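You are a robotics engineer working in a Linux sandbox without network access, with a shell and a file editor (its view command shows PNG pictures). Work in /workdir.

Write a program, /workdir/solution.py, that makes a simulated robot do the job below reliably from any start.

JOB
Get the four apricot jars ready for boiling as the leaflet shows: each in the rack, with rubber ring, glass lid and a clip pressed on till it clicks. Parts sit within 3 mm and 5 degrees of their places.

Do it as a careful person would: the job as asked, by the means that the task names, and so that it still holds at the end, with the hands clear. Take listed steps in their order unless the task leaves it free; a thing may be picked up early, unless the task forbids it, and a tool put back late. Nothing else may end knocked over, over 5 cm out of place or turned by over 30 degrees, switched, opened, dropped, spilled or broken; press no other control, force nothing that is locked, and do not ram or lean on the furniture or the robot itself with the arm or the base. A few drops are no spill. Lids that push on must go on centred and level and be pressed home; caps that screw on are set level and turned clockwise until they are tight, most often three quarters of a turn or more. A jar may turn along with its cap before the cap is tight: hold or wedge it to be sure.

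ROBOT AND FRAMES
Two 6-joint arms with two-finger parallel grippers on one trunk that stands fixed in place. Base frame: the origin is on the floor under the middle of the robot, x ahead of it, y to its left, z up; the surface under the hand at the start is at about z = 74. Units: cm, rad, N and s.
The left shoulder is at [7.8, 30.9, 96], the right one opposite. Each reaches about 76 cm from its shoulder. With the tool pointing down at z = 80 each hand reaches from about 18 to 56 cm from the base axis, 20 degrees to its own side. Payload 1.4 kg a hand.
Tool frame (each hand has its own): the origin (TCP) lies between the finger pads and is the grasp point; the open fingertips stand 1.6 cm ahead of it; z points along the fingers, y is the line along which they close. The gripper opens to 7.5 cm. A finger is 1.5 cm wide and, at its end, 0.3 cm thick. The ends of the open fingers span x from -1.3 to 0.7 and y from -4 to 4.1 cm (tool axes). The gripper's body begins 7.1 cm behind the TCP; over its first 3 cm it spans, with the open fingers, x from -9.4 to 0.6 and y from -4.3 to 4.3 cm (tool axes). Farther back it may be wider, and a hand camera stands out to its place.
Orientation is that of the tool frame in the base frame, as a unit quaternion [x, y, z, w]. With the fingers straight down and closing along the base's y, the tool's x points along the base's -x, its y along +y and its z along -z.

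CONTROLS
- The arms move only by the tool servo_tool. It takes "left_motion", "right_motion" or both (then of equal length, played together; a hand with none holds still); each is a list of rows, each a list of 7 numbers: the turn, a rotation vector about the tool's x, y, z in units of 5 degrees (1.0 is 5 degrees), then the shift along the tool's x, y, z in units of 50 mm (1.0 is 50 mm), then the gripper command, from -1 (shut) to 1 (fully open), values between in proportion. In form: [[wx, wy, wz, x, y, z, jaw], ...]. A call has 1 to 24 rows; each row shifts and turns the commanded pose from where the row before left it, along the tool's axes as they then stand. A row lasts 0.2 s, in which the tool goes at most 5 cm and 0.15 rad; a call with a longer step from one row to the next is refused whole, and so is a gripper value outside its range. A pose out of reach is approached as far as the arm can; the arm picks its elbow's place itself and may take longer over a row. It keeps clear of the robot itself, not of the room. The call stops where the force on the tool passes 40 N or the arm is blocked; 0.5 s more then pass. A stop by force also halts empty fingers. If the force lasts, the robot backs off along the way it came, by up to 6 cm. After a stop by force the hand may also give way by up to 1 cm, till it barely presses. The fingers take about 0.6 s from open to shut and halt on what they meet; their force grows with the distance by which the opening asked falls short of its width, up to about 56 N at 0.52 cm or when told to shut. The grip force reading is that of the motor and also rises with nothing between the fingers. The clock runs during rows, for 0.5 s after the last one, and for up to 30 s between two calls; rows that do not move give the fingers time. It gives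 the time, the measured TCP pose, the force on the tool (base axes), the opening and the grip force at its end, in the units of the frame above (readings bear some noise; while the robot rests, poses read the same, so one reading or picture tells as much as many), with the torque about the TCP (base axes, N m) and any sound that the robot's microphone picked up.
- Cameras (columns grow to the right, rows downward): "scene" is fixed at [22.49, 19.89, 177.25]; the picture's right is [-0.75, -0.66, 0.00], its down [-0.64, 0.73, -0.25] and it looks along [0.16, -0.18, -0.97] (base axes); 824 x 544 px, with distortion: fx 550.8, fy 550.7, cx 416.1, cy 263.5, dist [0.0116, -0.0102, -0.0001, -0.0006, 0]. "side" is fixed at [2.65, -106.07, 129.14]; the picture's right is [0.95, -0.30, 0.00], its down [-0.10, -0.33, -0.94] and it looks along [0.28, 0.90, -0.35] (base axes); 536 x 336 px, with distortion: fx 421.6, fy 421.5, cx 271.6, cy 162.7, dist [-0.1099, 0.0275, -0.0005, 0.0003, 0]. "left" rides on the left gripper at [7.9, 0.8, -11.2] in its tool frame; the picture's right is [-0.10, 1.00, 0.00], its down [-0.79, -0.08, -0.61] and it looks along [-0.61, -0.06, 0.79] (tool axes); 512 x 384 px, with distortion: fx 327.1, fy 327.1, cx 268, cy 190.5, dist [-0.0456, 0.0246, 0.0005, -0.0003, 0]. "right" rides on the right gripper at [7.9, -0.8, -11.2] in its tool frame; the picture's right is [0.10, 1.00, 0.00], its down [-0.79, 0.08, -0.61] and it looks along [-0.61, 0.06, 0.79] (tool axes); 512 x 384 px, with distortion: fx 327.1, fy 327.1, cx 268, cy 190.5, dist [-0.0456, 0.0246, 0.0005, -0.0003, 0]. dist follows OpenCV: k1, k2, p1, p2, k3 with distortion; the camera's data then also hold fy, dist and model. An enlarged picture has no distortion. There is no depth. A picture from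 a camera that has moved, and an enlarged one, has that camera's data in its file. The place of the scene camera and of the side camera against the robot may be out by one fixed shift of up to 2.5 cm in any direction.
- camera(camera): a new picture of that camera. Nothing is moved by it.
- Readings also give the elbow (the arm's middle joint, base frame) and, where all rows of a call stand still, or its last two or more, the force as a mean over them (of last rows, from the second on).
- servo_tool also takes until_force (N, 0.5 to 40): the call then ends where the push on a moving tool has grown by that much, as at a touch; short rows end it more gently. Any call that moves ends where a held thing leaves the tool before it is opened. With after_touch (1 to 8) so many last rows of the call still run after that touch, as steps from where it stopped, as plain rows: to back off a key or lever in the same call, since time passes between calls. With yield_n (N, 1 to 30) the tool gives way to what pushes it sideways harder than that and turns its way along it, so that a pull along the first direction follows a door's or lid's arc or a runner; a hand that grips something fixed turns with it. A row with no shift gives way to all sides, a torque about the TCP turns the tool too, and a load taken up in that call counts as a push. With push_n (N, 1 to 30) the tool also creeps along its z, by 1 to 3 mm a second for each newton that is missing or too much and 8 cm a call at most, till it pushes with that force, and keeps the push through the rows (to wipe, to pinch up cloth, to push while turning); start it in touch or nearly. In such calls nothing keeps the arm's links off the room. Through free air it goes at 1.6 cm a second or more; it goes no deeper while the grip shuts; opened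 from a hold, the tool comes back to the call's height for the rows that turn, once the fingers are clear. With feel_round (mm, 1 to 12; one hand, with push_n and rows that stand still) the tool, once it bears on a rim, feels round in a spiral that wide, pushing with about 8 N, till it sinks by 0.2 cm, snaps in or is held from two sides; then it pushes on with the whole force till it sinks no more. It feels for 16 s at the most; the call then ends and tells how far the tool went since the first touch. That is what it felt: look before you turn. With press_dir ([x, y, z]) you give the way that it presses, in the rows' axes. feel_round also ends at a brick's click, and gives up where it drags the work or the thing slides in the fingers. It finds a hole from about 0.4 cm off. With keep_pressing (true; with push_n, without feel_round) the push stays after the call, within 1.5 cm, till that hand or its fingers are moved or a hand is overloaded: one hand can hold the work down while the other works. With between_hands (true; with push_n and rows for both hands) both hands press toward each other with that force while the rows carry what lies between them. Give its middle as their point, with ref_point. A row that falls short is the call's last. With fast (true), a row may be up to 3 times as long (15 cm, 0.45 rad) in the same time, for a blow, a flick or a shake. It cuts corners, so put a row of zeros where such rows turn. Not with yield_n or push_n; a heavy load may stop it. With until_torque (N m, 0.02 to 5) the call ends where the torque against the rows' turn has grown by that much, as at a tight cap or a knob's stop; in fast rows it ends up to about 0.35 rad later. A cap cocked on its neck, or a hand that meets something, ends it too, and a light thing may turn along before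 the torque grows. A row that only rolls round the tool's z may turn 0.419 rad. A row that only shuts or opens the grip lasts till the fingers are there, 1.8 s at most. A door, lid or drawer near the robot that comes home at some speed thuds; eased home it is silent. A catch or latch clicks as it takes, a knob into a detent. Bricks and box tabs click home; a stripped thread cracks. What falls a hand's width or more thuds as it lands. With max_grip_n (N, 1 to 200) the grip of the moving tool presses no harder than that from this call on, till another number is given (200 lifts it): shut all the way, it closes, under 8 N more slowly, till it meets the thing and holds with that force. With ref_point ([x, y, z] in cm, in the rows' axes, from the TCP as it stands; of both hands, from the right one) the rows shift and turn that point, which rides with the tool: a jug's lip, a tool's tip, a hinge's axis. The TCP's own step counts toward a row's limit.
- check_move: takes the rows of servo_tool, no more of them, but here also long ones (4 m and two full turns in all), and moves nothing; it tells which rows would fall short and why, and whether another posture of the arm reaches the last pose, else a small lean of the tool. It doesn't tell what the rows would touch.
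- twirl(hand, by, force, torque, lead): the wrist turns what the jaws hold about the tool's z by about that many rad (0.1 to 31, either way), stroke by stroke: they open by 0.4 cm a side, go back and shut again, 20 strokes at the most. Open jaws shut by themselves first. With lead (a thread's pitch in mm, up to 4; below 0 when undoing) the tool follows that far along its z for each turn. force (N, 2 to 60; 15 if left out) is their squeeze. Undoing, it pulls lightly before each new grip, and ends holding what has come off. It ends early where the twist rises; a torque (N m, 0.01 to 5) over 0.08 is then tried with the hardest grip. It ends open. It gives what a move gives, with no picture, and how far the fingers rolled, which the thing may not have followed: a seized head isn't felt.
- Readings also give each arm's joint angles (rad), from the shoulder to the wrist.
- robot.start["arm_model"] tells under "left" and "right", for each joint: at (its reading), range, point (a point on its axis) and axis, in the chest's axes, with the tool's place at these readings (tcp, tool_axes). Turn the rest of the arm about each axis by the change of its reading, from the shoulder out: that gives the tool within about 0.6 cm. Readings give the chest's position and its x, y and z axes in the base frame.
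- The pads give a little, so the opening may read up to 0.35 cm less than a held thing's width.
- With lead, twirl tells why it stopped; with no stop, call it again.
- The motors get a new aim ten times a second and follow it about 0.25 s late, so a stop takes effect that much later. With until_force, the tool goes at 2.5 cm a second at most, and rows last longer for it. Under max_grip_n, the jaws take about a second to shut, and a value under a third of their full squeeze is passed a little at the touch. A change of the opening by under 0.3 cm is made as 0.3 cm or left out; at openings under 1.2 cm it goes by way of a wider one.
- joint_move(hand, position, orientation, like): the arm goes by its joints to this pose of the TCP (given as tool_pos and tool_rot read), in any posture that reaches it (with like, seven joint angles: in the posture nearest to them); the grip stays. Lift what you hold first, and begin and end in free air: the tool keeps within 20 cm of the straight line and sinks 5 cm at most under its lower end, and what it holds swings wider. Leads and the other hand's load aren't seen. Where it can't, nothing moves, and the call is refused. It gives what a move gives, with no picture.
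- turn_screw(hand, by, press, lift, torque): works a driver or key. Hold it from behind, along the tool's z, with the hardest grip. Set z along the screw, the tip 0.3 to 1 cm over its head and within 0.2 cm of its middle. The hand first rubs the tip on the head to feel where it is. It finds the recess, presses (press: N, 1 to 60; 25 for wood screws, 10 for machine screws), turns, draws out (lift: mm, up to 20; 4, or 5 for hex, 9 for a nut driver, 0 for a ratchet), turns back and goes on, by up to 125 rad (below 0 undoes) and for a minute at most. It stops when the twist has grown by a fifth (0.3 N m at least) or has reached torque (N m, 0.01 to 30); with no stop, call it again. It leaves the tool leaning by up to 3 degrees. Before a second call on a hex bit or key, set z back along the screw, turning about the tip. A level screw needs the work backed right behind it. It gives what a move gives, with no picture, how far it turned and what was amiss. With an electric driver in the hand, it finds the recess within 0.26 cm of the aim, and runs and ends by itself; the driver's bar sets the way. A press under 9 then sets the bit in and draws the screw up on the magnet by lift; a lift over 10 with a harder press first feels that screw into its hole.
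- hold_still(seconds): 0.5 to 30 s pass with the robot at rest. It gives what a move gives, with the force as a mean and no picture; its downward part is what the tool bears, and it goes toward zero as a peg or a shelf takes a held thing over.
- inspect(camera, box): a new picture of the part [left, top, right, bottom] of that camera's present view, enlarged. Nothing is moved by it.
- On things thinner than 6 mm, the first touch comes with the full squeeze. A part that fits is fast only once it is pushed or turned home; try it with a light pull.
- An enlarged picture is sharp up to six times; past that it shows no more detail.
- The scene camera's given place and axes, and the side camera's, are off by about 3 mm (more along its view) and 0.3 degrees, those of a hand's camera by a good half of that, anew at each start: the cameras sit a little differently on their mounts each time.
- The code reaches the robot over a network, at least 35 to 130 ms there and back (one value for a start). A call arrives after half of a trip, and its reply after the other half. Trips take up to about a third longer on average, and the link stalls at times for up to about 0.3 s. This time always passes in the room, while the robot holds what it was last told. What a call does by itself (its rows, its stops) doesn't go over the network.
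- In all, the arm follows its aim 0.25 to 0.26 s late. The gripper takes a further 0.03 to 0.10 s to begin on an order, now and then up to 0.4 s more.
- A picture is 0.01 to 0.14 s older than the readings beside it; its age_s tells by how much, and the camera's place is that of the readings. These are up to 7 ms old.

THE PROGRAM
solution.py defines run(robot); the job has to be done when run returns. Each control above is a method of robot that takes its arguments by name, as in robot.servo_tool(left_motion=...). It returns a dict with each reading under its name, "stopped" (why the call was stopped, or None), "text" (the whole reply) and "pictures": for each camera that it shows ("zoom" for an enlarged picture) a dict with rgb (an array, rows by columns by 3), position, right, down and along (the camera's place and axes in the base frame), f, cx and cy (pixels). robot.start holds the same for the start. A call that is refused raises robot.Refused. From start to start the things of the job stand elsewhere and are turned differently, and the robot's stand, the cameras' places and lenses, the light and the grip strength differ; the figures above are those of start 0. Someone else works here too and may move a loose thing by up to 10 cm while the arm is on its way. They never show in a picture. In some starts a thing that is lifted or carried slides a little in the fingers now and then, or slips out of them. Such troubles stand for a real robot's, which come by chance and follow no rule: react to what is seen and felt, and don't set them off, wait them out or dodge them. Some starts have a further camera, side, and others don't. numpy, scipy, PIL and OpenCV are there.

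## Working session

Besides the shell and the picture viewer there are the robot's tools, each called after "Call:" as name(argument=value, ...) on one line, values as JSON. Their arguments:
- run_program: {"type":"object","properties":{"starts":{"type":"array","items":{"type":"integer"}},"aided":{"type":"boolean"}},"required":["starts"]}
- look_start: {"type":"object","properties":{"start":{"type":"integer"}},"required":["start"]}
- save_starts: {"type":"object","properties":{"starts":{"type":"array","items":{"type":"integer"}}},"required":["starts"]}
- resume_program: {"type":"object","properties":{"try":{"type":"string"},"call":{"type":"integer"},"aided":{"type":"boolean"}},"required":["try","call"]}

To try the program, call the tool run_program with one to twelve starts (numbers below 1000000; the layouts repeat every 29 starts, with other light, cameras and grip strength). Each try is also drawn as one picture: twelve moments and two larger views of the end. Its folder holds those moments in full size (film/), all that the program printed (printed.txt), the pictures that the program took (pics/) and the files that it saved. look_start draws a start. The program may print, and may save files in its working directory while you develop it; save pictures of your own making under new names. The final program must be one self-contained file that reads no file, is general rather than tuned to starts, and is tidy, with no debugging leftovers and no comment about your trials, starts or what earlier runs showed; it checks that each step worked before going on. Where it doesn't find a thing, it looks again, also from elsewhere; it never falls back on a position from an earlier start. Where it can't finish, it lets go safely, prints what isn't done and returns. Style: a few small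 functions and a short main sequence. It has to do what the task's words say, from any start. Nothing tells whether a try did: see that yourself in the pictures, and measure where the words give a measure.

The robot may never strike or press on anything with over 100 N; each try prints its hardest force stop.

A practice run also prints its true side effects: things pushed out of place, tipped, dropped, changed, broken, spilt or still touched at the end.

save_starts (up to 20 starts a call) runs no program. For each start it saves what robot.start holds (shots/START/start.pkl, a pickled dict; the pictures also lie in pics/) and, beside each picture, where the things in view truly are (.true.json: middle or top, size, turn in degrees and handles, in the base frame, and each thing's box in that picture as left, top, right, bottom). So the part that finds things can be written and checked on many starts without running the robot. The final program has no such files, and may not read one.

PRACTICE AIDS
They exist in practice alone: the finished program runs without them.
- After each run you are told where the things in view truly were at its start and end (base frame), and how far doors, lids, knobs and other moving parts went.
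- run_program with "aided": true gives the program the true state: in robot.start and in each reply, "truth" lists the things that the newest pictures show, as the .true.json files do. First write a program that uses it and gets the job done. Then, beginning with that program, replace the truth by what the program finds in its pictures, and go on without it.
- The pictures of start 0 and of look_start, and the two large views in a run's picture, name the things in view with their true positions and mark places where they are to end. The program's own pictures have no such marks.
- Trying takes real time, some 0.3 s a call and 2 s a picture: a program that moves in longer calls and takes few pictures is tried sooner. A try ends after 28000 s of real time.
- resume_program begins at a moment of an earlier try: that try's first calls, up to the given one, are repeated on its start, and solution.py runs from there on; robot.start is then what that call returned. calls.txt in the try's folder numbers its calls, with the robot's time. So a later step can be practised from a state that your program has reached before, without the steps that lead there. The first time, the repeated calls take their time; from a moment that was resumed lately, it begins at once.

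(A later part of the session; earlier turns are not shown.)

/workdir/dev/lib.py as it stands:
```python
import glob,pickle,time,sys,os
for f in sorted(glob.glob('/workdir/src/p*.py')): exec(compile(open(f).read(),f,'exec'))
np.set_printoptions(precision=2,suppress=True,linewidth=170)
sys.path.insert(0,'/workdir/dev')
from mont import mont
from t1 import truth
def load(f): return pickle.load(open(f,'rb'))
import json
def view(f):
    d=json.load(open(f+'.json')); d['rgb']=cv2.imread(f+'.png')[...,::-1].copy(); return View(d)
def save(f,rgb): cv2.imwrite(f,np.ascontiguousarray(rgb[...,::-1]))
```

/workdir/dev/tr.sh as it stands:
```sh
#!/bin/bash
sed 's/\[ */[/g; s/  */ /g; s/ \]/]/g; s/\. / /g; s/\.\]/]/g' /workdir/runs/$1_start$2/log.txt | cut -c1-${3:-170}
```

```bash
cd /workdir && cat dev/harness.py
```

```text
import lib, traceback, copy
from lib import *
G=lib.__dict__
class S: pass
st=S(); st.n=0; st.truth=[]; st.t=0; st.cp=0; st.room=None; st.off=np.zeros(3); st.t0=time.time(); st.pics=True
def log(*a):
    with open('log.txt','a') as f: print('%4d'%st.n,*a,file=f)
class Count:
    def __init__(s,r): s.r=r; s.start=r.start; s.Refused=r.Refused
    def __getattr__(s,k):
        f=getattr(s.r,k)
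        def g(**kw):
            out=f(**kw); st.n+=1; st.t=out.get('t',st.t)
            if out.get('truth') and out.get('pictures'): st.truth=out['truth']
            for l in out.get('text','').split('\n'):
                if l.startswith('heard'): log('   SOUND',l)
                elif k=='servo_tool' and l.strip() and not l.startswith(('t:','left_','right_','chest')) and 'stopped in' not in l and 'joints allow' not in l and 'stops so far' not in l: log('   TEXT',l[:260])
            if out.get('stopped'): log('   STOP',out['stopped'])
            return out
        return g
def bbc(th): return apply(th.T,{'jar':Z*4.2,'clip':-Z*0.87}.get(th.kind,0*Z))
def true_near(kind,p):
    L=[t for t in st.truth if t['name'].split()[-1]==kind]
    t=min(L,key=lambda t:norm(np.array(t['centre'])+st.off-p),default=None)
    return None if t is None or norm(np.array(t['centre'])+st.off-p)>3 else dict(t,p=np.array(t['centre'])+st.off)
def hook(name,after=None,before=None,owner=None):
    f=getattr(owner,name) if owner else G[name]
    def g(*a,**k):
        if before: before(*a,**k)
        r=f(*a,**k)
        if after: after(r,*a,**k)
        return r
    if owner: setattr(owner,name,g)
    else: G[name]=g
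st.hist=[]
def after_search(th,view,kind,*a,**k): st.last=(view,th); st.hist=st.hist[-12:]+[st.last]
hook('search',after_search); hook('recognise',after_search)
def overlay(tag):
    view,th=st.last; im=np.ascontiguousarray(view.rgb[...,::-1]); p,_=outline(th.kind,apply(inv(th.T),view.T[:3,3]))
    for q in view.project(apply(th.T,p)): cv2.circle(im,tuple(int(c) for c in np.clip(q,-999,2999)*8),7,(0,255,0),-1,cv2.LINE_AA,3)
    os.makedirs('ov',exist_ok=True); cv2.imwrite('ov/%04d_%s.jpg'%(st.n,tag),im)
def after_locate(r,arm,kind,T,*a,**k):
    th=st.last[1]; t=true_near(kind,bbc(th)); who=sys._getframe(2).f_code.co_name; who=sys._getframe(3).f_code.co_name if who in ('g','expect') else who
    log('  see %-10s %-4s s%.2f'%(who,kind,th.score),'d',th.T[:3,3]-T[:3,3],'r%.0f tilt %.1f'%(norm(rotvec(inv(T)@th.T))/DEG,th.tilt/DEG),*(('err',bbc(th)-t['p'],'T',t['tilt']) if t else ()),'' if r else 'NONE')
    overlay(who+'_'+kind); dump(who+'_'+kind,st.last[0],guess=T,found=th.T,tool=arm.T)
hook('locate',after_locate)
st.fits=[]
def after_fit(r,view,*a,**k): st.fits=st.fits+[(view,r)] if len(st.fits)<10 else st.fits
hook('fit',after_fit)
def dump(tag,view,**k):
    os.makedirs('dump',exist_ok=True); pickle.dump(dict(pic=view.picture,T=view.T,white=view.white,truth=st.truth,off=st.off,**k),open('dump/%04d_%s.pkl'%(st.n,tag),'wb'))
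_cl=G['check_load']
def check_load(arm):
    old=arm.load.T.copy(); st.fits=[]
    try: _cl(arm)
    finally:
        k=max(range(10),key=lambda k:st.fits[k][1].score+0.03*(k==0)); st.last=(st.fits[k][0],Thing(arm.load.kind,arm.T@arm.load.T,st.fits[k][1].score)); th=st.last[1]; t=true_near(th.kind,bbc(th)); new=inv(arm.T)@th.T
        log('  load %s #%d s%.2f (%.2f) w%.2f'%(th.kind,k,th.score,st.fits[0][1].score,arm.width),'d',apply(new,SHAPE[th.kind].mean(0))-apply(old,SHAPE[th.kind].mean(0)),'r',(rotvec(new@inv(old))/DEG).round(0),'tilt %.1f'%(th.tilt/DEG),*(('err',bbc(th)-t['p'],'T',t['tilt']) if t else ())); overlay('load_'+th.kind); dump('load_'+th.kind,st.last[0],tool=arm.T,old=old,found=th.T)
G['check_load']=check_load
_tr=G['travel']
def travel(room,arm,goal):
    try: _tr(room,arm,goal)
    except Trouble as e: log('  TRAVEL',e,'goal',goal[:3,3],arm.solve(goal,-0.04),'at',arm.T[:3,3],arm.u); raise
G['travel']=travel
def after_identify(r,room,cam,kinds,spot):
    st.last=max([h for h in st.hist if h[0] is st.hist[-1][0]],key=lambda l:l[1].score); th=st.last[1]; kind=th.kind; t=true_near(kind,bbc(th))
    if not r or th.score<0.3 or (t and (norm(bbc(th)-t['p'])>1.3 or abs(t['tilt']-th.tilt/DEG)>15)): log('  id',kind,r,'s%.2f'%th.score,th.middle,'tilt %.0f'%(th.tilt/DEG),*(('err',bbc(th)-t['p'],t['tilt']) if t else ())); overlay('id_'+kind)
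hook('identify',after_identify,owner=Room)
def after_rack(r,room):
    t=[t for t in st.truth if 'rack' in t['name']]
    if t and not st.off.any(): st.off=np.r_[room.rack[:2,3]-t[0]['centre'][:2],0]
    log('rack',room.rack[:3,3],'%.1f'%(heading(room.rack[:3,0])/DEG),st.off)
hook('find_rack',after_rack,owner=Room)
hook('survey',lambda r,room: log('SURVEY',[(k,len(room.loose(k)),room.missing(k)) for k in KINDS]),owner=Room)
def before_learn(arm,C,W): st.inn=((C@inv(arm.mount))[:3,3]-arm.T[:3,3],rotvec(inv(arm.T)@C@inv(arm.mount))/DEG)
hook('learn',lambda r,arm,C,W: log('  cal',arm.side,arm.T[:3,3].round(0),*st.inn,'fit',np.array([norm(arm.misfit(s,arm.error)) for s in arm.sightings]).round(1)),before_learn,owner=Arm)
hook('find_fingers',lambda r,arm: log('fingers',arm.side,'%.2f'%st.last[1].score,(inv(arm.T)@st.last[1].T)[:3,3]))
def lean_of(T): return 'yaw %.0f lean %.0f'%(heading(T[:3,1])/DEG-90,np.arccos(-T[2,2])/DEG)
hook('plan',lambda m,room,kind,holder: log('PLAN',kind,holder,m.arm.side,m.thing.middle.round(1),'tilt %.0f'%(m.thing.tilt/DEG),lean_of(m.thing.T@m.grip.T),'r%.1f'%m.rating,*(() if m.goal is None else ('to',m.goal[:3,3].round(1),lean_of(m.goal@m.grip.T))),'t %.0f cpu %.0f'%(st.t,time.process_time())))
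hook('plan_meeting',lambda r,room,grip: log('  handover',r[:3,3],lean_of(r),'take lean %.2f'%-grip.T[2,0]))
hook('lower',lambda r,arm,T,point,gate: log('  lowered miss',arm.miss(T,point),(rotvec(T@inv(arm.T))/DEG).round(1),'F',arm.reply[arm.side+'_contact_force']))
hook('take_hold',lambda r,room,arm,thing,grip: log('  hold',arm.side,arm.width,'miss',arm.miss(thing.T@grip.T,grip.pad)))
hook('true_seat',lambda r,room,arm,kind,holder: log('  seat d',r-room.seat(kind,holder)[:3,3]))
def after_bear(r,arm,start,point,forces): log('    bear %.0f'%forces[0],apply(forward(arm.u,arm.base),point)-apply(forward(start,arm.base),point),arm.reply[arm.side+'_contact_force'])
hook('bear',after_bear,owner=Arm)
_take=G['take_hold']
def take_hold(room,arm,thing,grip):
    j=Arm.jaws
    def jaws(s,w,*a,**k):
        if w: 
            log('  MISSED width',s.width,'F',s.reply[s.side+'_contact_force']); st.n-=1; v=arm.look(); os.makedirs('ov',exist_ok=True); save('ov/%04d_missed.jpg'%st.n,v.rgb); st.n+=1
        j(s,w,*a,**k)
    Arm.jaws=jaws
    try: _take(room,arm,thing,grip)
    finally: Arm.jaws=j
G['take_hold']=take_hold
def after_install(r,room,arm,holder):
    if room.things[-1].holder is None: return log('  ASKEW',room.things[-1].kind)
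    th=room.stack(holder)[-1]; t=true_near(th.kind,bbc(th)); j=true_near('jar',room.seat('jar',holder)[:3,3]+Z*4.2)
    if t: log('  DONE',th.kind,'true off',t['p']-bbc(th) if th.kind=='jar' or not j else t['p']-j['p'],'tilt',t['tilt'],'yaw',t['yaw'] if th.kind=='clip' else '')
hook('install',after_install)
def checkpoint(room,*a):
    r=room.scene.robot; objs=(room.scene,room.left,room.right)
    for o in objs: o.robot=None
    c=copy.deepcopy(room)
    for o in objs: o.robot=r
    for o in (c.scene,c.left,c.right): o.wide.rgb=o.wide.rgb[...,:0]; o.wide.picture=dict(o.wide.picture,rgb=o.wide.rgb); o.wide.cache={}
    os.makedirs('cp',exist_ok=True); pickle.dump((c,st.off),open('cp/%d.pkl'%st.n,'wb'))
hook('advance',before=checkpoint)
st.troubles=0
def _print(*a):
    log('TROUBLE/PRINT',*a); st.troubles+=1
    if st.troubles>st.most: log('END t %.0f cpu %.0f wall %.0f'%(st.t,time.process_time(),time.time()-st.t0)); raise Enough
class Enough(BaseException): pass
G['print']=_print
def run(robot,resume=None,limit=None,most=3,trace=True,moves=None):
    st.trace=trace
    if moves:
        st.moves=0
        def cnt(*a):
            st.moves+=1
            if st.moves>moves: raise Enough
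        hook("advance",before=cnt)
    st.most=most
    robot=Count(robot)
    if limit:
        f=G['open_steps']; G['open_steps']=lambda room: [s for s in f(room) if limit(s)]
    if resume:
        room,st.off=load('/workdir/runs/%s/cp/%d.pkl'%resume); st.n=resume[1]
        for o in (room.scene,room.left,room.right): o.robot=robot
        for a in (room.left,room.right):
            if isinstance(a.lead,dict): a.lead=np.array([0*FRICTION,a.lead[1],a.lead[-1]]); a.way=a.way.astype(int); a.snapped=False
        cls=G['Room']; gr=G['get_ready']; G['Room']=lambda robot: room; G['get_ready']=lambda room: G.update(Room=cls,get_ready=gr)
    try: G['run'](robot)
    except Enough: pass
    except Exception: log(traceback.format_exc()); raise
    finally: log('END t %.0f cpu %.0f wall %.0f'%(st.t,time.process_time(),time.time()-st.t0))
def survey_only(robot):
    robot=Count(robot); st.most=99
    room=Room(robot)
    for arm in (room.left,room.right): arm.resync(); arm.go(PARK[arm.side])
    room.survey()
    for t in room.things:
        tr=true_near(t.kind,bbc(t)); log(t.kind,t.middle.round(1),'s%.2f c%.2f tilt %.0f'%(t.score,t.colour,t.tilt/DEG),*(('err',(bbc(t)-tr['p']).round(1),tr['tilt']) if tr else ('NOTRUTH',)))
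    st.n=0; checkpoint(room)
def at_press(robot,resume,fn):
    """run till the press, checkpoint there, then call fn(room,arm)"""
    def press(arm,*a):
        checkpoint(st.room); fn(st.room,arm,*a); raise Enough
    G['press']=press; hook('advance',before=lambda room,*a: setattr(st,'room',room))
    run(robot,resume=resume,most=1)
def from_cp(robot,resume,fn):
    robot=Count(robot); st.most=99
    room,st.off=load('/workdir/runs/%s/cp/%d.pkl'%resume); st.n=resume[1]; st.room=room
    for o in (room.scene,room.left,room.right): o.robot=robot
    fn(room)
st.trace=False
def cmd_of(arm):
    c=inverse(arm.command,arm.base); return None if c is None else ((c-arm.u)*1000).round(0)
def tau_of(arm):
    T=forward(arm.u,arm.base); J=[]
    for n in np.eye(6)*1e-5:
        U=forward(arm.u+n,arm.base); J.append(np.r_[(U-T)[:3,3]/100,rotvec(U@inv(T))]/1e-5)
    return (-np.array(J)@np.r_[arm.reply[arm.side+'_contact_force'],arm.reply[arm.side+'_ft_torque']]/STIFFNESS*1000).round(0)
def after_follow(r,arm,path,**k):
    if st.trace and len(path):
        who=sys._getframe(2).f_code.co_name
        log('     f %-7s n%d'%(who,len(path)),'want',((path[-1]-st.u0)*1000).round(0),'short',((path[-1]-arm.u)*1000).round(0),'p',arm.T[:3,3].round(2),'cmd',cmd_of(arm),'F',arm.reply[arm.side+'_contact_force'])
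hook('follow',after_follow,lambda arm,*a,**k: setattr(st,'u0',arm.u),owner=Arm)
```

```bash
cd /workdir && cat src/p3_arm.py
```

```text
# ---------------------------------------------------------------- the arms

SHOULDER_OUT, UPPER_ARM, FOREARM, WRIST = 2.0, 26.4, np.array([-6.0, 0, 24.5]), 7.4
HAND = np.array([4.4, 0, 16.63])
LOWEST = np.array([-2.4, -1.45, 0.45, -1.47, -1.47, -2.0])
HIGHEST = np.array([2.4, 1.98, 2.95, 1.47, 1.47, 2.0])
FRICTION = np.array([0.005, 0.026, 0.019, 0.016, 0.014, 0.012])
BREAKAWAY = np.array([0.015, 0.03, 0.035, 0, 0, 0])
STIFFNESS = np.array([80, 80, 80, 13, 13, 13])
STROKE = [1, 3, 4, 5]
OPEN = 7.5
# Expected size of the errors: joint zeros, sag, backlash, place of the arm, turn and shift of the hand.
ERROR_SIZE = np.r_[[0.02, 0.04, 0.04, 0.05, 0.05, 0.05], [0.01] * 5, [0.002] * 6, [1.5, 1.5, 0.7], [0.01] * 3, [0.15] * 3]


def forward(u, base):
    R = rot(Z * u[0])
    p = base + R @ X * SHOULDER_OUT
    for angle, link in zip(u[1:4], (Z * UPPER_ARM, FOREARM, Z * WRIST)):
        R = R @ rot(Y * angle)
        p = p + R @ link
    R = R @ rot(X * u[4]) @ rot(Z * u[5])
    return pose(R, p + R @ HAND)


def inverse(T, base):
    """Joint angles for a tool pose, or None if it is too far."""
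    w = T[:3, 3] - T[:3, :3] @ HAND - base
    swing = heading(w)
    R = rot(-Z * swing) @ T[:3, :3]
    pitch = np.arctan2(R[0, 2], R[2, 2]) % (2 * np.pi)
    r, z = np.hypot(*w[:2]) - SHOULDER_OUT - WRIST * np.sin(pitch), w[2] - WRIST * np.cos(pitch)
    fore = norm(FOREARM)
    bend = (r * r + z * z - UPPER_ARM ** 2 - fore ** 2) / (2 * UPPER_ARM * fore)
    if abs(bend) > 1:
        return None
    shoulder = np.arctan2(r, z) - np.arctan2(fore * np.sqrt(1 - bend ** 2), UPPER_ARM + fore * bend)
    elbow = np.arccos(bend) - np.arctan2(FOREARM[0], FOREARM[2])
    return np.array([swing, shoulder, elbow, pitch - shoulder - elbow,
                     -np.arcsin(np.clip(R[1, 2], -1, 1)), np.arctan2(R[1, 0], R[1, 1])])


def bending(u, slack, error):
    """How far the links stand from the motors' angles."""
    upper, fore, hand = np.sin(np.cumsum(u[1:4]) - [0, 0.24, 0])
    sideways = np.sin(u[4]) * np.cos(u[1:4].sum())
    sag = error[6:11]
    return (error[:6] + error[11:17] * slack
            + [0, sag[0] * (upper - 0.5) + sag[1] * (fore - 1), sag[2] * (fore - 1), sag[3] * hand, sag[4] * sideways, 0])


class Arm:
    """One arm. Its poses are true poses in the room, not the motors' readings."""

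    def __init__(self, robot, side):
        self.robot, self.side = robot, side
        self.base = np.array(robot.start["chest position"]) + robot.start["arm_model"][side]["point"][0]
        self.base[2] = robot.start["chest position"][2]
        self.error = np.zeros(len(ERROR_SIZE))
        self.sightings = []
        self.way, self.slack = np.zeros(6, int), np.zeros(6)
        self.lead = np.outer([0, 1, -1], FRICTION)  # indexed by a joint's way: at rest, forward, backward
        self.asked, self.white, self.snapped = OPEN, np.zeros(3), False
        self.load, self.grip, self.source = None, None, None
        self.take(robot.start)
        self.command, self.unsure = self.read, True
        self.wide = View(robot.start["pictures"][side])
        self.mount = inv(self.read) @ self.wide.given

    def take(self, reply):
        """Note the readings. The joint angles are refined by the tool's pose, which reads finer."""
        self.reply, self.width = reply, reply[self.side + "_width"]
        self.snapped |= "snap" in reply["text"]
        self.read = pose(Rotation.from_quat(reply[self.side + "_tool_rot"]).as_matrix(), reply[self.side + "_tool_pos"])
        sign = 1 if self.side == "right" else -1
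        u = (np.delete(reply[self.side + "_joint angles"], 2) - np.eye(6)[4] * np.pi / 2) * [sign, 1, 1, 1, sign, sign]

        def errors(change):
            gap = inv(self.read) @ forward(u + change, self.base)
            return np.r_[change, rotvec(gap), gap[:3, 3] / 12]

        self.u = u + step_to_zero(errors, 6)

    def model(self, u, slack, error):
        return forward(u + bending(u, slack, error), self.base + error[17:20]) @ pose(rot(error[20:23]), error[23:26])

    @property
    def T(self):
        return self.model(self.u, self.slack, self.error)

    def solve(self, T, margin=0.0):
        """Motor angles that put the tool at T, or None."""
        error = self.error
        u = inverse(T @ inv(pose(rot(error[20:23]), error[23:26])), self.base + error[17:20])
        if u is None:
            return None
        u = u - bending(u - error[:6], self.slack, error)
        return u if (u > LOWEST + margin).all() and (u < HIGHEST - margin).all() else None

    def misfit(self, sighting, error):
        u, slack, seen, root = sighting
        gap = seen @ self.model(u, slack, error) @ self.mount
        return root @ np.r_[cv2.Rodrigues(gap[:3, :3])[0].ravel(), gap[:3, 3]]

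    def learn(self, camera, weight):
        """Refit the arm's errors to one more sighting of its camera's true pose, unless that is far off the others."""
        if len(self.sightings) >= 3 and norm((camera - self.T @ self.mount)[:2, 3]) > 1.2:
            return
        spread = inv(weight) + np.diag([0.0015] * 3 + [0.06] * 3) ** 2
        self.sightings.append((self.u, self.slack, inv(camera), np.linalg.cholesky(inv(spread)).T))
        self.error = least_squares(lambda error: np.concatenate([error / ERROR_SIZE] + [self.misfit(s, error) for s in self.sightings]),
                                   self.error, x_scale=ERROR_SIZE, max_nfev=6).x

    def look(self, points=None):
        """A picture from the hand's camera, enlarged on the given points."""
        self.wide.T = self.T @ self.mount
        if points is None:
            return View(self.robot.camera(camera=self.side)["pictures"][self.side], self.wide.T, self.white)
        return View(self.robot.inspect(camera=self.side, box=self.wide.box(points))["pictures"]["zoom"], self.wide.T, self.white)

    def line(self, start, goal, speed):
        """Joint angles along a straight line that starts and ends gently."""
        A, B = forward(start, self.base), forward(goal, self.base)
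        spin = (goal[0] - goal[5]) - (start[0] - start[5])
        spin += wrap(heading(B[:3, 1]) - heading(A[:3, 1]) - spin) if abs(A[2, 1]) + abs(B[2, 1]) < 0.7 else 0
        level = pose(rot(-Z * spin) @ B[:3, :3], B[:3, 3])
        length = max(norm(B[:3, 3] - A[:3, 3]), 36 * np.hypot(spin, norm(rotvec(inv(A) @ level))))
        count = int(1.3 * length / speed) + 2
        steps = np.arange(1, count + 1) / count
        steps -= 0.8 * np.sin(2 * np.pi * steps) / (2 * np.pi) * min(1.0, 4 / count + 0.3)
        path = []
        for t in steps:
            T = between(A, level, t)
            path.append(inverse(pose(rot(Z * spin * t) @ T[:3, :3], T[:3, 3]), self.base))
        if any(u is None or (u < np.minimum(LOWEST, start) - 0.04).any() or (u > np.maximum(HIGHEST, start) + 0.04).any()
               for u in path):
            return [start + t * (goal - start) for t in steps]
        return path

    def send(self, poses, **options):
        """Lead the commanded pose through poses; tells whether the robot stopped short."""
        jaw = 2 * self.asked / OPEN - 1
        rows = []
        for goal in poses:
            start, step = self.command, inv(self.command) @ goal
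            parts = int(max(norm(step[:3, 3]) / 4.8, norm(rotvec(step)) / 0.145)) + 1
            for k in range(parts):
                T = between(start, goal, (k + 1) / parts)
                step, self.command = inv(self.command) @ T, T
                rows.append([float(v) for v in (*rotvec(step) / (5 * DEG), *step[:3, 3] / 5, jaw)])
        for k in range(0, len(rows), 24):
            self.take(self.robot.servo_tool(**{self.side + "_motion": rows[k:k + 24]}, **options))
            stopped = self.reply["stopped"] or "out of reach" in self.reply["text"]
            if stopped:
                self.command, self.unsure = self.read, True
                return stopped
        return False

    def follow(self, path):
        """Run along joint angles, adding to each command what the joint's friction takes away."""
        start, last, way, run, poses = self.u, self.u, self.way * [1, 0, 0, 1, 1, 1], np.zeros(6), []
        for u in path:
            step = np.where(np.abs(u - last) > 0.0007, u - last, 0)
            run = np.where(step * way < 0, 0, run) + np.abs(step)
            way, last = np.where(step == 0, way, np.sign(step)).astype(int), last + step
            command = last + self.lead[way, range(6)]
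            command[2] = max(command[2], 0.3)
            poses.append(forward(command, self.base))
        stopped = self.send(poses + poses[-1:])
        self.slack = np.where((way != 0) & ((np.abs(self.u - start) > 0.002) | (run > 0.02)), way, self.slack)
        if not stopped and len(path) <= 6:
            telling = np.where(way == 0, self.way == 0, run > BREAKAWAY)
            lead = self.lead[way, range(6)] + 0.7 * telling * np.clip(last - self.u, -0.02, 0.02)
            self.lead[way, range(6)] = way * FRICTION + np.clip(lead - way * FRICTION, -0.025, 0.025)
        self.way = way
        return stopped

    def path(self, goals, speed=3.5):
        """Joint angles along straight lines through the goals (speed in cm a row)."""
        path = [self.u]
        for T in goals:
            u = self.solve(T, -0.04)
            if u is None:
                raise Trouble("the %s hand cannot reach %s" % (self.side, T[:3, 3].round(1)))
            path += self.line(path[-1], u, speed)
        return path[1:]

    def go(self, *goals, speed=3.5):
        return self.follow(self.path(goals, speed))

    def bend(self, start, T, point, joints):
        """Angles that bring a point of the hand to its place at T by the given joints alone."""
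        u, level = start.copy(), [1, 1, 1 in joints]
        for _ in range(3):
            slack = np.where(np.abs(u - start) > 0.002, np.sign(u - start), self.slack)

            def gap(change):
                now = self.model(u + change @ np.eye(6)[joints], slack, self.error)
                return np.r_[(apply(T, point) - apply(now, point)) * level,
                             cv2.Rodrigues(T[:3, :3] @ now[:3, :3].T)[0].ravel() * [1, 1, 5]]

            u[joints] += step_to_zero(gap, len(joints))
        return u

    def above(self, T, point, height):
        """The pose from which a stroke of that height ends at T."""
        u = self.solve(T, -0.04)
        if u is None:
            raise Trouble("the %s hand cannot reach %s" % (self.side, T[:3, 3].round(1)))
        u = self.bend(u, shift(Z * height) @ T, point, STROKE)
        return self.model(np.clip(u, LOWEST, HIGHEST), self.slack, self.error)

    def stroke(self, T, point=(0, 0, 0), speed=1.0):
        """A short, exact way up or down. The elbow sticks and slips in small moves, so it stays put."""
        goal = self.bend(self.u, T, point, STROKE)
        count = int(norm(self.miss(T, point)) / speed) + 1
        return self.follow([self.u + (goal - self.u) * (k + 1) / count for k in range(count)])

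    def trim(self, T, point=(0, 0, 0), within=0.07, tries=4):
        """Take out what is left of the level miss with the wrist alone."""
        for _ in range(tries):
            if norm(self.miss(T, point)[:2]) < within and abs(rotvec(T @ inv(self.T))[2]) < 1.0 * DEG:
                break
            self.follow([self.bend(self.u, T, point, STROKE[1:])])

    def bear(self, start, point, forces):
        """Push straight down with a point of the hand, each soft joint led past its start by its share of the force."""
        heights = np.array([apply(forward(start + 1e-4 * nudge, self.base), point)[2] for nudge in np.eye(7, 6)])
        give = (heights[6] - heights[:6]) / 1e-2 / STIFFNESS
        return self.send([forward(start + self.lead[0] + force * give, self.base) for force in forces])

    def miss(self, T, point=(0, 0, 0)):
        return apply(T, point) - apply(self.T, point)

    def jaws(self, width, force=200, rows=1):
        self.asked = float(np.clip(width, 0, OPEN))
        self.send([self.command] * rows, max_grip_n=force)

    def resync(self):
        """In free air: command the present pose outright, so that the command is known again."""
        self.unsure = False
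        self.take(self.robot.joint_move(hand=self.side, position=self.command[:3, 3].tolist(),
                                        orientation=Rotation.from_matrix(self.command[:3, :3]).as_quat().tolist()))
```

```bash
cd /workdir && for s in 4 8 9 13 19 15 23; do echo == $s; dev/tr.sh 043 $s 190 | grep -B4 "met something" | cut -c1-175; done
```

```text
== 4
 649 seat d [0.1 0.18 0.1]
 650 f stroke n1 want [0 10 0 -9 3 -6] short [-0 3 -1 -0 1 -1] p [50.82 13.09 86.66] cmd [6 35 -16 -5 20 -18] F [-0.2, 0.1, 0.5]
 651 f stroke n5 want [0 74 0 -31 2 -1] short [-1 46 3 -16 -3 6] p [50.97 13.01 85.59] cmd [5 78 -12 -20 16 -11] F [-5.5, 1.9, 9.9]
 652 f stroke n3 want [0 48 0 -12 0 6] short [-1 38 15 -25 -2 5] p [51.03 12.99 85.53] cmd [5 84 2 -41 15 17] F [-5.1, 0.5, 12.6]
 652 TROUBLE/PRINT the left hand met something on its way down
--
 699 f trim n1 want [0 0 0 2 5 3] short [-1 0 -0 -0 4 -0] p [50.52 12.88 87.91] cmd [5 5 -9 24 29 12] F [0.7, -0.6, 1.3]
 700 f trim n1 want [0 0 0 -1 5 -0] short [1 0 0 -1 5 -1] p [50.52 12.84 87.92] cmd [7 5 -9 24 33 12] F [1.0, -1.1, 0.8]
 701 f stroke n5 want [0 76 0 -28 3 -0] short [-2 50 1 50 3 -11] p [52.17 12.24 86.97] cmd [4 85 -8 46 34 2] F [-2.8, 1.2, 9.5]
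 702 f stroke n3 want [0 50 0 50 7 -9] short [-1 39 19 30 7 -6] p [52.13 12.27 86.93] cmd [5 88 11 54 40 -18] F [-3.3, 1.0, 10.4]
 702 TROUBLE/PRINT the left hand met something on its way down
== 8
 114 f trim n1 want [0 0 0 3 -3 -2] short [3 -1 3 1 -1 3] p [55.49 18.14 84.2] cmd [-10 1 -21 12 -7 -11] F [-0.7, 0.7, -3.2]
 115 f trim n1 want [0 0 0 3 -7 2] short [1 4 -8 7 -4 -1] p [55.46 18.19 84.18] cmd [-11 5 -29 19 -10 11] F [0.2, -0.5, -2.1]
 116 f stroke n5 want [0 58 0 -35 -6 -1] short [1 41 17 -4 -4 1] p [56.39 17.9 83.94] cmd [-11 55 -8 -23 -14 -11] F [-7.8, 2.3, 4.3]
 117 f stroke n3 want [0 49 0 7 -8 6] short [0 46 6 0 -6 3] p [56.32 17.97 83.91] cmd [-12 74 -8 17 -18 14] F [-7.1, 2.4, 6.3]
 117 TROUBLE/PRINT the left hand met something on its way down
--
 433 f trim n1 want [0 0 0 3 3 -2] short [-0 -0 1 -1 -4 0] p [52.38 22.14 81.29] cmd [0 -9 -24 21 11 -12] F [-0.2, 0.3, -0.5]
 434 f trim n1 want [0 0 0 1 -3 6] short [-1 4 -7 2 -1 3] p [52.32 22.24 81.32] cmd [-0 -4 -31 23 -14 14] F [0.1, -0.8, -1.4]
 435 f stroke n3 want [0 36 0 -25 -1 -1] short [0 35 2 -25 1 1] p [52.36 22.22 81.28] cmd [1 71 -23 -34 -12 -11] F [-5.1, 0.6, 6.2]
 436 f stroke n2 want [0 35 0 -23 0 6] short [-0 28 10 -22 2 -7] p [52.54 22.33 81.18] cmd [0 79 -14 -46 -11 7] F [-7.7, 0.8, 9.1]
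 436 TROUBLE/PRINT the left hand met something on its way down
== 9
 234 f trim n1 want [0 0 0 -10 -6 1] short [-0 -0 1 3 -2 1] p [59.51 2.5 85.08] cmd [-4 0 -2 -10 -20 10] F [1.4, -1.6, 0.1]
 235 f trim n1 want [0 0 0 7 -1 1] short [0 0 -1 8 2 1] p [59.53 2.53 85.09] cmd [-3 1 -3 28 -18 11] F [1.8, -2.0, 0.2]
 236 f stroke n3 want [0 30 0 -13 1 1] short [2 19 0 7 3 -1] p [59.76 2.33 84.69] cmd [-2 53 -3 -4 18 9] F [-1.9, 0.7, 4.4]
 237 f stroke n2 want [0 20 0 9 -1 0] short [1 17 4 4 5 -0] p [59.78 2.35 84.67] cmd [-3 51 1 30 -14 9] F [-5.3, 2.3, 4.2]
 237 TROUBLE/PRINT the left hand met something on its way down
--
 503 f stroke n2 want [0 31 0 -33 -1 6] short [1 -16 2 -6 5 3] p [53.48 -11.24 77.35] cmd [6 19 -2 -22 -12 17] F [-2.5, 1.9, 1.4]
 504 f trim n1 want [0 0 0 -16 2 4] short [-0 3 2 -3 -2 -4] p [53.76 -11.47 77.72] cmd [5 2 -3 -23 16 12] F [-4.0, 2.6, 0.1]
 505 f stroke n3 want [0 36 0 -32 0 -7] short [1 12 7 -3 -0 -0] p [53.98 -11.76 76.8] cmd [6 35 4 -26 17 -14] F [-6.7, 5.2, 2.2]
 506 f stroke n2 want [0 15 0 6 -4 0] short [0 12 4 2 -0 2] p [54.02 -11.75 76.74] cmd [6 43 5 24 -13 -12] F [-5.0, 4.7, 2.9]
 506 TROUBLE/PRINT the left hand met something on its way down
--
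 662 seat d [-0.05 0.09 -0.16]
 663 f stroke n1 want [0 7 0 -0 6 18] short [-1 -3 -0 2 -2 3] p [60.84 5.54 86.24] cmd [8 20 14 -35 6 15] F [-5.9, 2.4, 2.4]
 664 f stroke n4 want [0 52 0 -27 2 6] short [-2 42 -5 25 1 -8] p [61.76 5.31 86.01] cmd [7 65 9 -12 8 6] F [-7.8, 2.8, 8.6]
 665 f stroke n3 want [0 40 0 24 9 -12] short [-1 23 32 7 8 -7] p [61.97 5.23 86] cmd [9 60 43 5 15 -22] F [-0.1, -0.2, 12.0]
 665 TROUBLE/PRINT the left hand met something on its way down
--
 954 f stroke n1 want [0 3 0 -1 7 -21] short [-2 2 -3 3 1 -6] p [50.77 5.18 86.71] cmd [5 25 -0 -9 14 -18] F [-1.2, -0.2, 0.4]
 955 f trim n1 want [0 0 0 -4 5 -7] short [-2 1 2 -5 -3 2] p [50.77 5.06 86.82] cmd [5 -6 3 -15 10 -14] F [1.9, -0.7, 0.7]
 956 f stroke n5 want [0 66 0 -31 2 5] short [1 45 0 -13 1 -4] p [50.95 4.95 85.92] cmd [7 68 2 -27 12 5] F [-6.2, 3.2, 8.0]
 957 f stroke n3 want [0 45 0 -13 -0 -6] short [-0 43 2 -12 0 -2] p [51.02 4.92 85.87] cmd [7 80 5 -34 12 -16] F [-5.1, 2.0, 9.6]
 957 TROUBLE/PRINT the left hand met something on its way down
--
1000 f stroke n1 want [0 9 0 -30 -12 -1] short [-1 -0 -2 -5 -1 -2] p [50.8 4.99 86.1] cmd [6 25 8 -25 -21 14] F [-0.5, 0.2, 0.6]
1001 f trim n1 want [0 0 0 -7 2 -4] short [-0 -0 -0 3 -1 -3] p [50.95 4.86 86.17] cmd [7 -6 8 -21 14 -17] F [-0.2, -0.5, 0.2]
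1002 f stroke n5 want [0 65 0 -30 1 -1] short [0 42 -1 14 21 1] p [51.65 4.76 85.53] cmd [7 67 7 -8 36 -15] F [-5.6, 3.2, 8.5]
1003 f stroke n3 want [0 42 0 15 20 -0] short [-0 39 1 17 18 1] p [51.67 4.71 85.44] cmd [7 78 9 34 47 -14] F [-5.0, 3.1, 9.0]
1003 TROUBLE/PRINT the left hand met something on its way down
== 13
 111 f trim n1 want [0 0 0 -8 -10 0] short [0 2 -4 -3 0 1] p [55.82 10.82 84.7] cmd [-8 2 -16 -27 -14 -14] F [-2.6, 1.0, -2.6]
 112 f trim n1 want [0 0 0 -6 -1 1] short [0 2 -3 4 1 1] p [56 10.77 84.75] cmd [-9 3 -17 -22 -14 -14] F [-1.1, 0.4, -1.6]
 113 f stroke n5 want [0 69 0 -41 0 2] short [2 46 -3 -17 8 0] p [56.25 10.69 83.56] cmd [-7 68 -19 -40 -7 11] F [-2.4, 0.7, 6.3]
 114 f stroke n3 want [0 44 0 -19 9 -0] short [0 35 17 -29 4 -1] p [56.31 10.69 83.52] cmd [-9 71 -1 -64 15 11] F [-8.1, 4.6, 8.4]
 114 TROUBLE/PRINT the left hand met something on its way down
== 19
 810 f trim n1 want [0 0 0 -8 37 -12] short [-9 -0 0 3 1 4] p [62.59 32.36 87.16] cmd [4 2 -0 -25 30 -16] F [0.3, 0.2, 1.4]
 811 f trim n1 want [0 0 0 1 31 -7] short [-8 -1 1 -2 -2 7] p [62.45 32.21 87.32] cmd [6 1 1 8 28 -10] F [1.2, -0.3, 1.2]
 812 f stroke n6 want [0 80 0 -44 28 9] short [-17 42 6 61 -47 6] p [64.19 32.35 86.88] cmd [-4 70 6 35 -18 15] F [-4.5, 0.5, 8.8]
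 813 f stroke n4 want [0 55 0 54 13 -9] short [-22 25 22 82 -11 -6] p [64.92 33.35 86.52] cmd [-8 67 26 91 4 -18] F [-3.0, 1.2, 9.2]
 813 TROUBLE/PRINT the left hand met something on its way down
== 15
 320 f trim n1 want [0 0 0 -5 -2 6] short [0 1 0 3 2 -6] p [46.67 4.52 85.58] cmd [4 -1 25 -25 -11 11] F [1.3, -0.3, -0.1]
 321 f trim n1 want [0 0 0 4 -3 -5] short [-1 -0 -3 2 -3 -4] p [46.58 4.59 85.47] cmd [3 -2 22 8 -14 -12] F [2.2, -1.2, -0.2]
 322 f stroke n3 want [0 39 0 -15 -2 -5] short [0 26 -3 -2 -1 1] p [46.63 4.52 84.84] cmd [4 39 20 -28 -14 -10] F [-3.1, 1.7, 4.1]
 323 f stroke n2 want [0 25 0 -5 -2 1] short [1 23 -1 -4 -1 2] p [46.62 4.51 84.76] cmd [4 50 20 -31 -15 -9] F [-3.9, 2.2, 6.7]
 323 TROUBLE/PRINT the left hand met something on its way down
--
 657 f trim n1 want [0 0 0 3 3 2] short [-0 -0 -0 2 3 2] p [55.96 12.05 86.78] cmd [9 -2 2 11 17 15] F [0.5, -0.7, 0.5]
 658 f trim n1 want [0 0 0 2 3 2] short [-0 -1 3 0 3 2] p [55.98 12.05 86.8] cmd [9 -4 5 11 19 17] F [3.1, -1.5, 1.2]
 659 f stroke n5 want [0 61 0 -14 4 5] short [-4 41 -5 -3 -13 2] p [55.92 12.02 85.74] cmd [5 63 -1 -16 5 18] F [-1.7, 0.4, 6.1]
 660 f stroke n2 want [0 39 0 -8 1 4] short [-8 34 2 -8 -23 4] p [55.93 12.06 85.63] cmd [1 71 2 -23 -14 22] F [-6.4, 1.7, 6.8]
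 660 TROUBLE/PRINT the left hand met something on its way down
--
 856 f trim n1 want [0 0 0 0 35 13] short [-16 1 -0 -2 1 3] p [42.6 -26.3 79.17] cmd [-25 12 -17 3 31 0] F [1.1, 0.5, -1.6]
 857 f trim n1 want [0 0 0 0 41 18] short [-13 -1 1 -1 3 -3] p [42.61 -26.31 79.37] cmd [-22 11 -16 4 33 -3] F [1.2, -0.7, -0.5]
 858 f stroke n5 want [0 94 0 -69 38 16] short [-21 32 -1 -39 -3 2] p [42.33 -26.16 77.34] cmd [-30 82 -17 -50 29 -1] F [-3.0, 0.3, 9.5]
 859 f stroke n2 want [0 42 0 -43 51 23] short [-25 35 1 -44 -5 9] p [42.35 -26.06 77.5] cmd [-34 86 -16 -70 25 7] F [-3.6, 1.0, 11.4]
 859 TROUBLE/PRINT the right hand met something on its way down
--
 974 f trim n1 want [0 0 0 -5 1 2] short [-0 0 0 -5 -5 -2] p [45.53 12.06 86.63] cmd [-8 -2 5 -24 15 7] F [0.7, -0.5, -0.7]
 975 f trim n1 want [0 0 0 -5 -9 -2] short [1 -0 1 2 0 0] p [45.77 12 86.68] cmd [-7 -2 6 -20 -12 -16] F [1.3, -0.3, -0.9]
 976 f stroke n5 want [0 90 0 -27 -3 -5] short [-0 53 -3 -9 -5 12] p [45.74 11.94 85.39] cmd [-8 72 3 -30 -17 -3] F [-4.2, 3.6, 10.9]
 977 f stroke n3 want [0 52 0 -12 -5 12] short [0 46 7 -17 -7 12] p [45.77 11.88 85.34] cmd [-8 79 11 -44 -22 19] F [-4.0, 4.6, 12.1]
 977 TROUBLE/PRINT the left hand met something on its way down
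--
1022 f trim n1 want [0 0 0 1 9 0] short [-2 1 -1 3 2 1] p [46.02 11.48 85.72] cmd [7 2 -18 12 13 8] F [-1.5, 1.1, -1.1]
1023 f trim n1 want [0 0 0 1 7 2] short [-2 1 0 1 0 2] p [46.01 11.47 85.74] cmd [7 2 -18 12 12 9] F [-0.6, -0.4, -0.8]
1024 f stroke n4 want [0 62 0 -17 6 7] short [-2 36 14 -26 2 7] p [46.02 11.5 85.23] cmd [7 63 -4 -37 14 15] F [-3.7, 0.3, 7.6]
1025 f stroke n2 want [0 44 0 -12 9 9] short [-1 35 11 -23 3 1] p [45.99 11.49 85.11] cmd [8 76 3 -49 16 14] F [-4.9, 1.6, 9.9]
1025 TROUBLE/PRINT the left hand met something on its way down
--
1097 f trim n1 want [0 0 0 -9 -1 0] short [0 1 1 4 1 0] p [45.73 11.62 87.67] cmd [-8 4 -1 -12 -12 8] F [0.8, -0.6, 0.6]
1098 f trim n1 want [0 0 0 2 1 0] short [1 -0 0 -1 4 1] p [45.61 11.7 87.66] cmd [-7 3 -1 12 -10 8] F [-0.2, 0.4, 0.1]
1099 f stroke n5 want [0 70 0 -24 1 -7] short [-1 45 14 -31 -4 0] p [45.69 11.66 86.99] cmd [-9 73 12 -45 8 -14] F [-5.0, 2.8, 12.1]
1100 f stroke n3 want [0 53 0 -17 2 0] short [0 49 2 -17 1 4] p [45.67 11.62 86.86] cmd [-7 91 10 -45 9 -10] F [-3.6, 2.8, 13.7]
1100 TROUBLE/PRINT the left hand met something on its way down
== 23
 543 f trim n1 want [0 0 0 11 3 4] short [-1 -0 0 2 3 3] p [44.81 15.55 86.72] cmd [8 2 -5 19 19 11] F [1.1, -0.3, -0.1]
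 544 f trim n1 want [0 0 0 2 4 1] short [-0 -0 0 2 2 0] p [44.8 15.53 86.73] cmd [9 2 -5 20 19 11] F [1.6, -0.2, 0.2]
 545 f stroke n5 want [0 80 0 -34 4 9] short [-5 59 13 -32 0 -0] p [45.11 15.61 86.28] cmd [4 84 8 -44 19 11] F [-6.9, 2.5, 16.0]
 546 f stroke n3 want [0 68 0 -16 14 2] short [-7 58 11 -23 -1 -2] p [45.25 15.63 86.25] cmd [2 97 15 -49 18 8] F [-5.8, 2.6, 18.5]
 546 TROUBLE/PRINT the left hand met something on its way down
--
 672 f trim n1 want [0 0 0 6 11 -1] short [-1 -0 -0 1 3 -0] p [44.87 25.39 86.61] cmd [8 3 -2 17 15 -13] F [0.1, -0.7, -0.2]
 673 f trim n1 want [0 0 0 1 4 -1] short [-0 -0 -0 1 4 -1] p [44.87 25.4 86.61] cmd [9 3 -1 17 18 -13] F [-1.1, -0.8, 0.2]
 674 f stroke n5 want [0 89 0 -40 5 4] short [-2 33 -3 1 1 -1] p [45.14 25.37 84.75] cmd [7 54 -4 -15 17 9] F [-6.0, -0.1, 9.5]
 675 f stroke n2 want [0 31 0 -3 5 -1] short [-1 29 1 -2 5 -0] p [45.18 25.39 84.69] cmd [8 64 -2 -17 22 -14] F [-7.8, -1.4, 11.7]
 675 TROUBLE/PRINT the left hand met something on its way down
```

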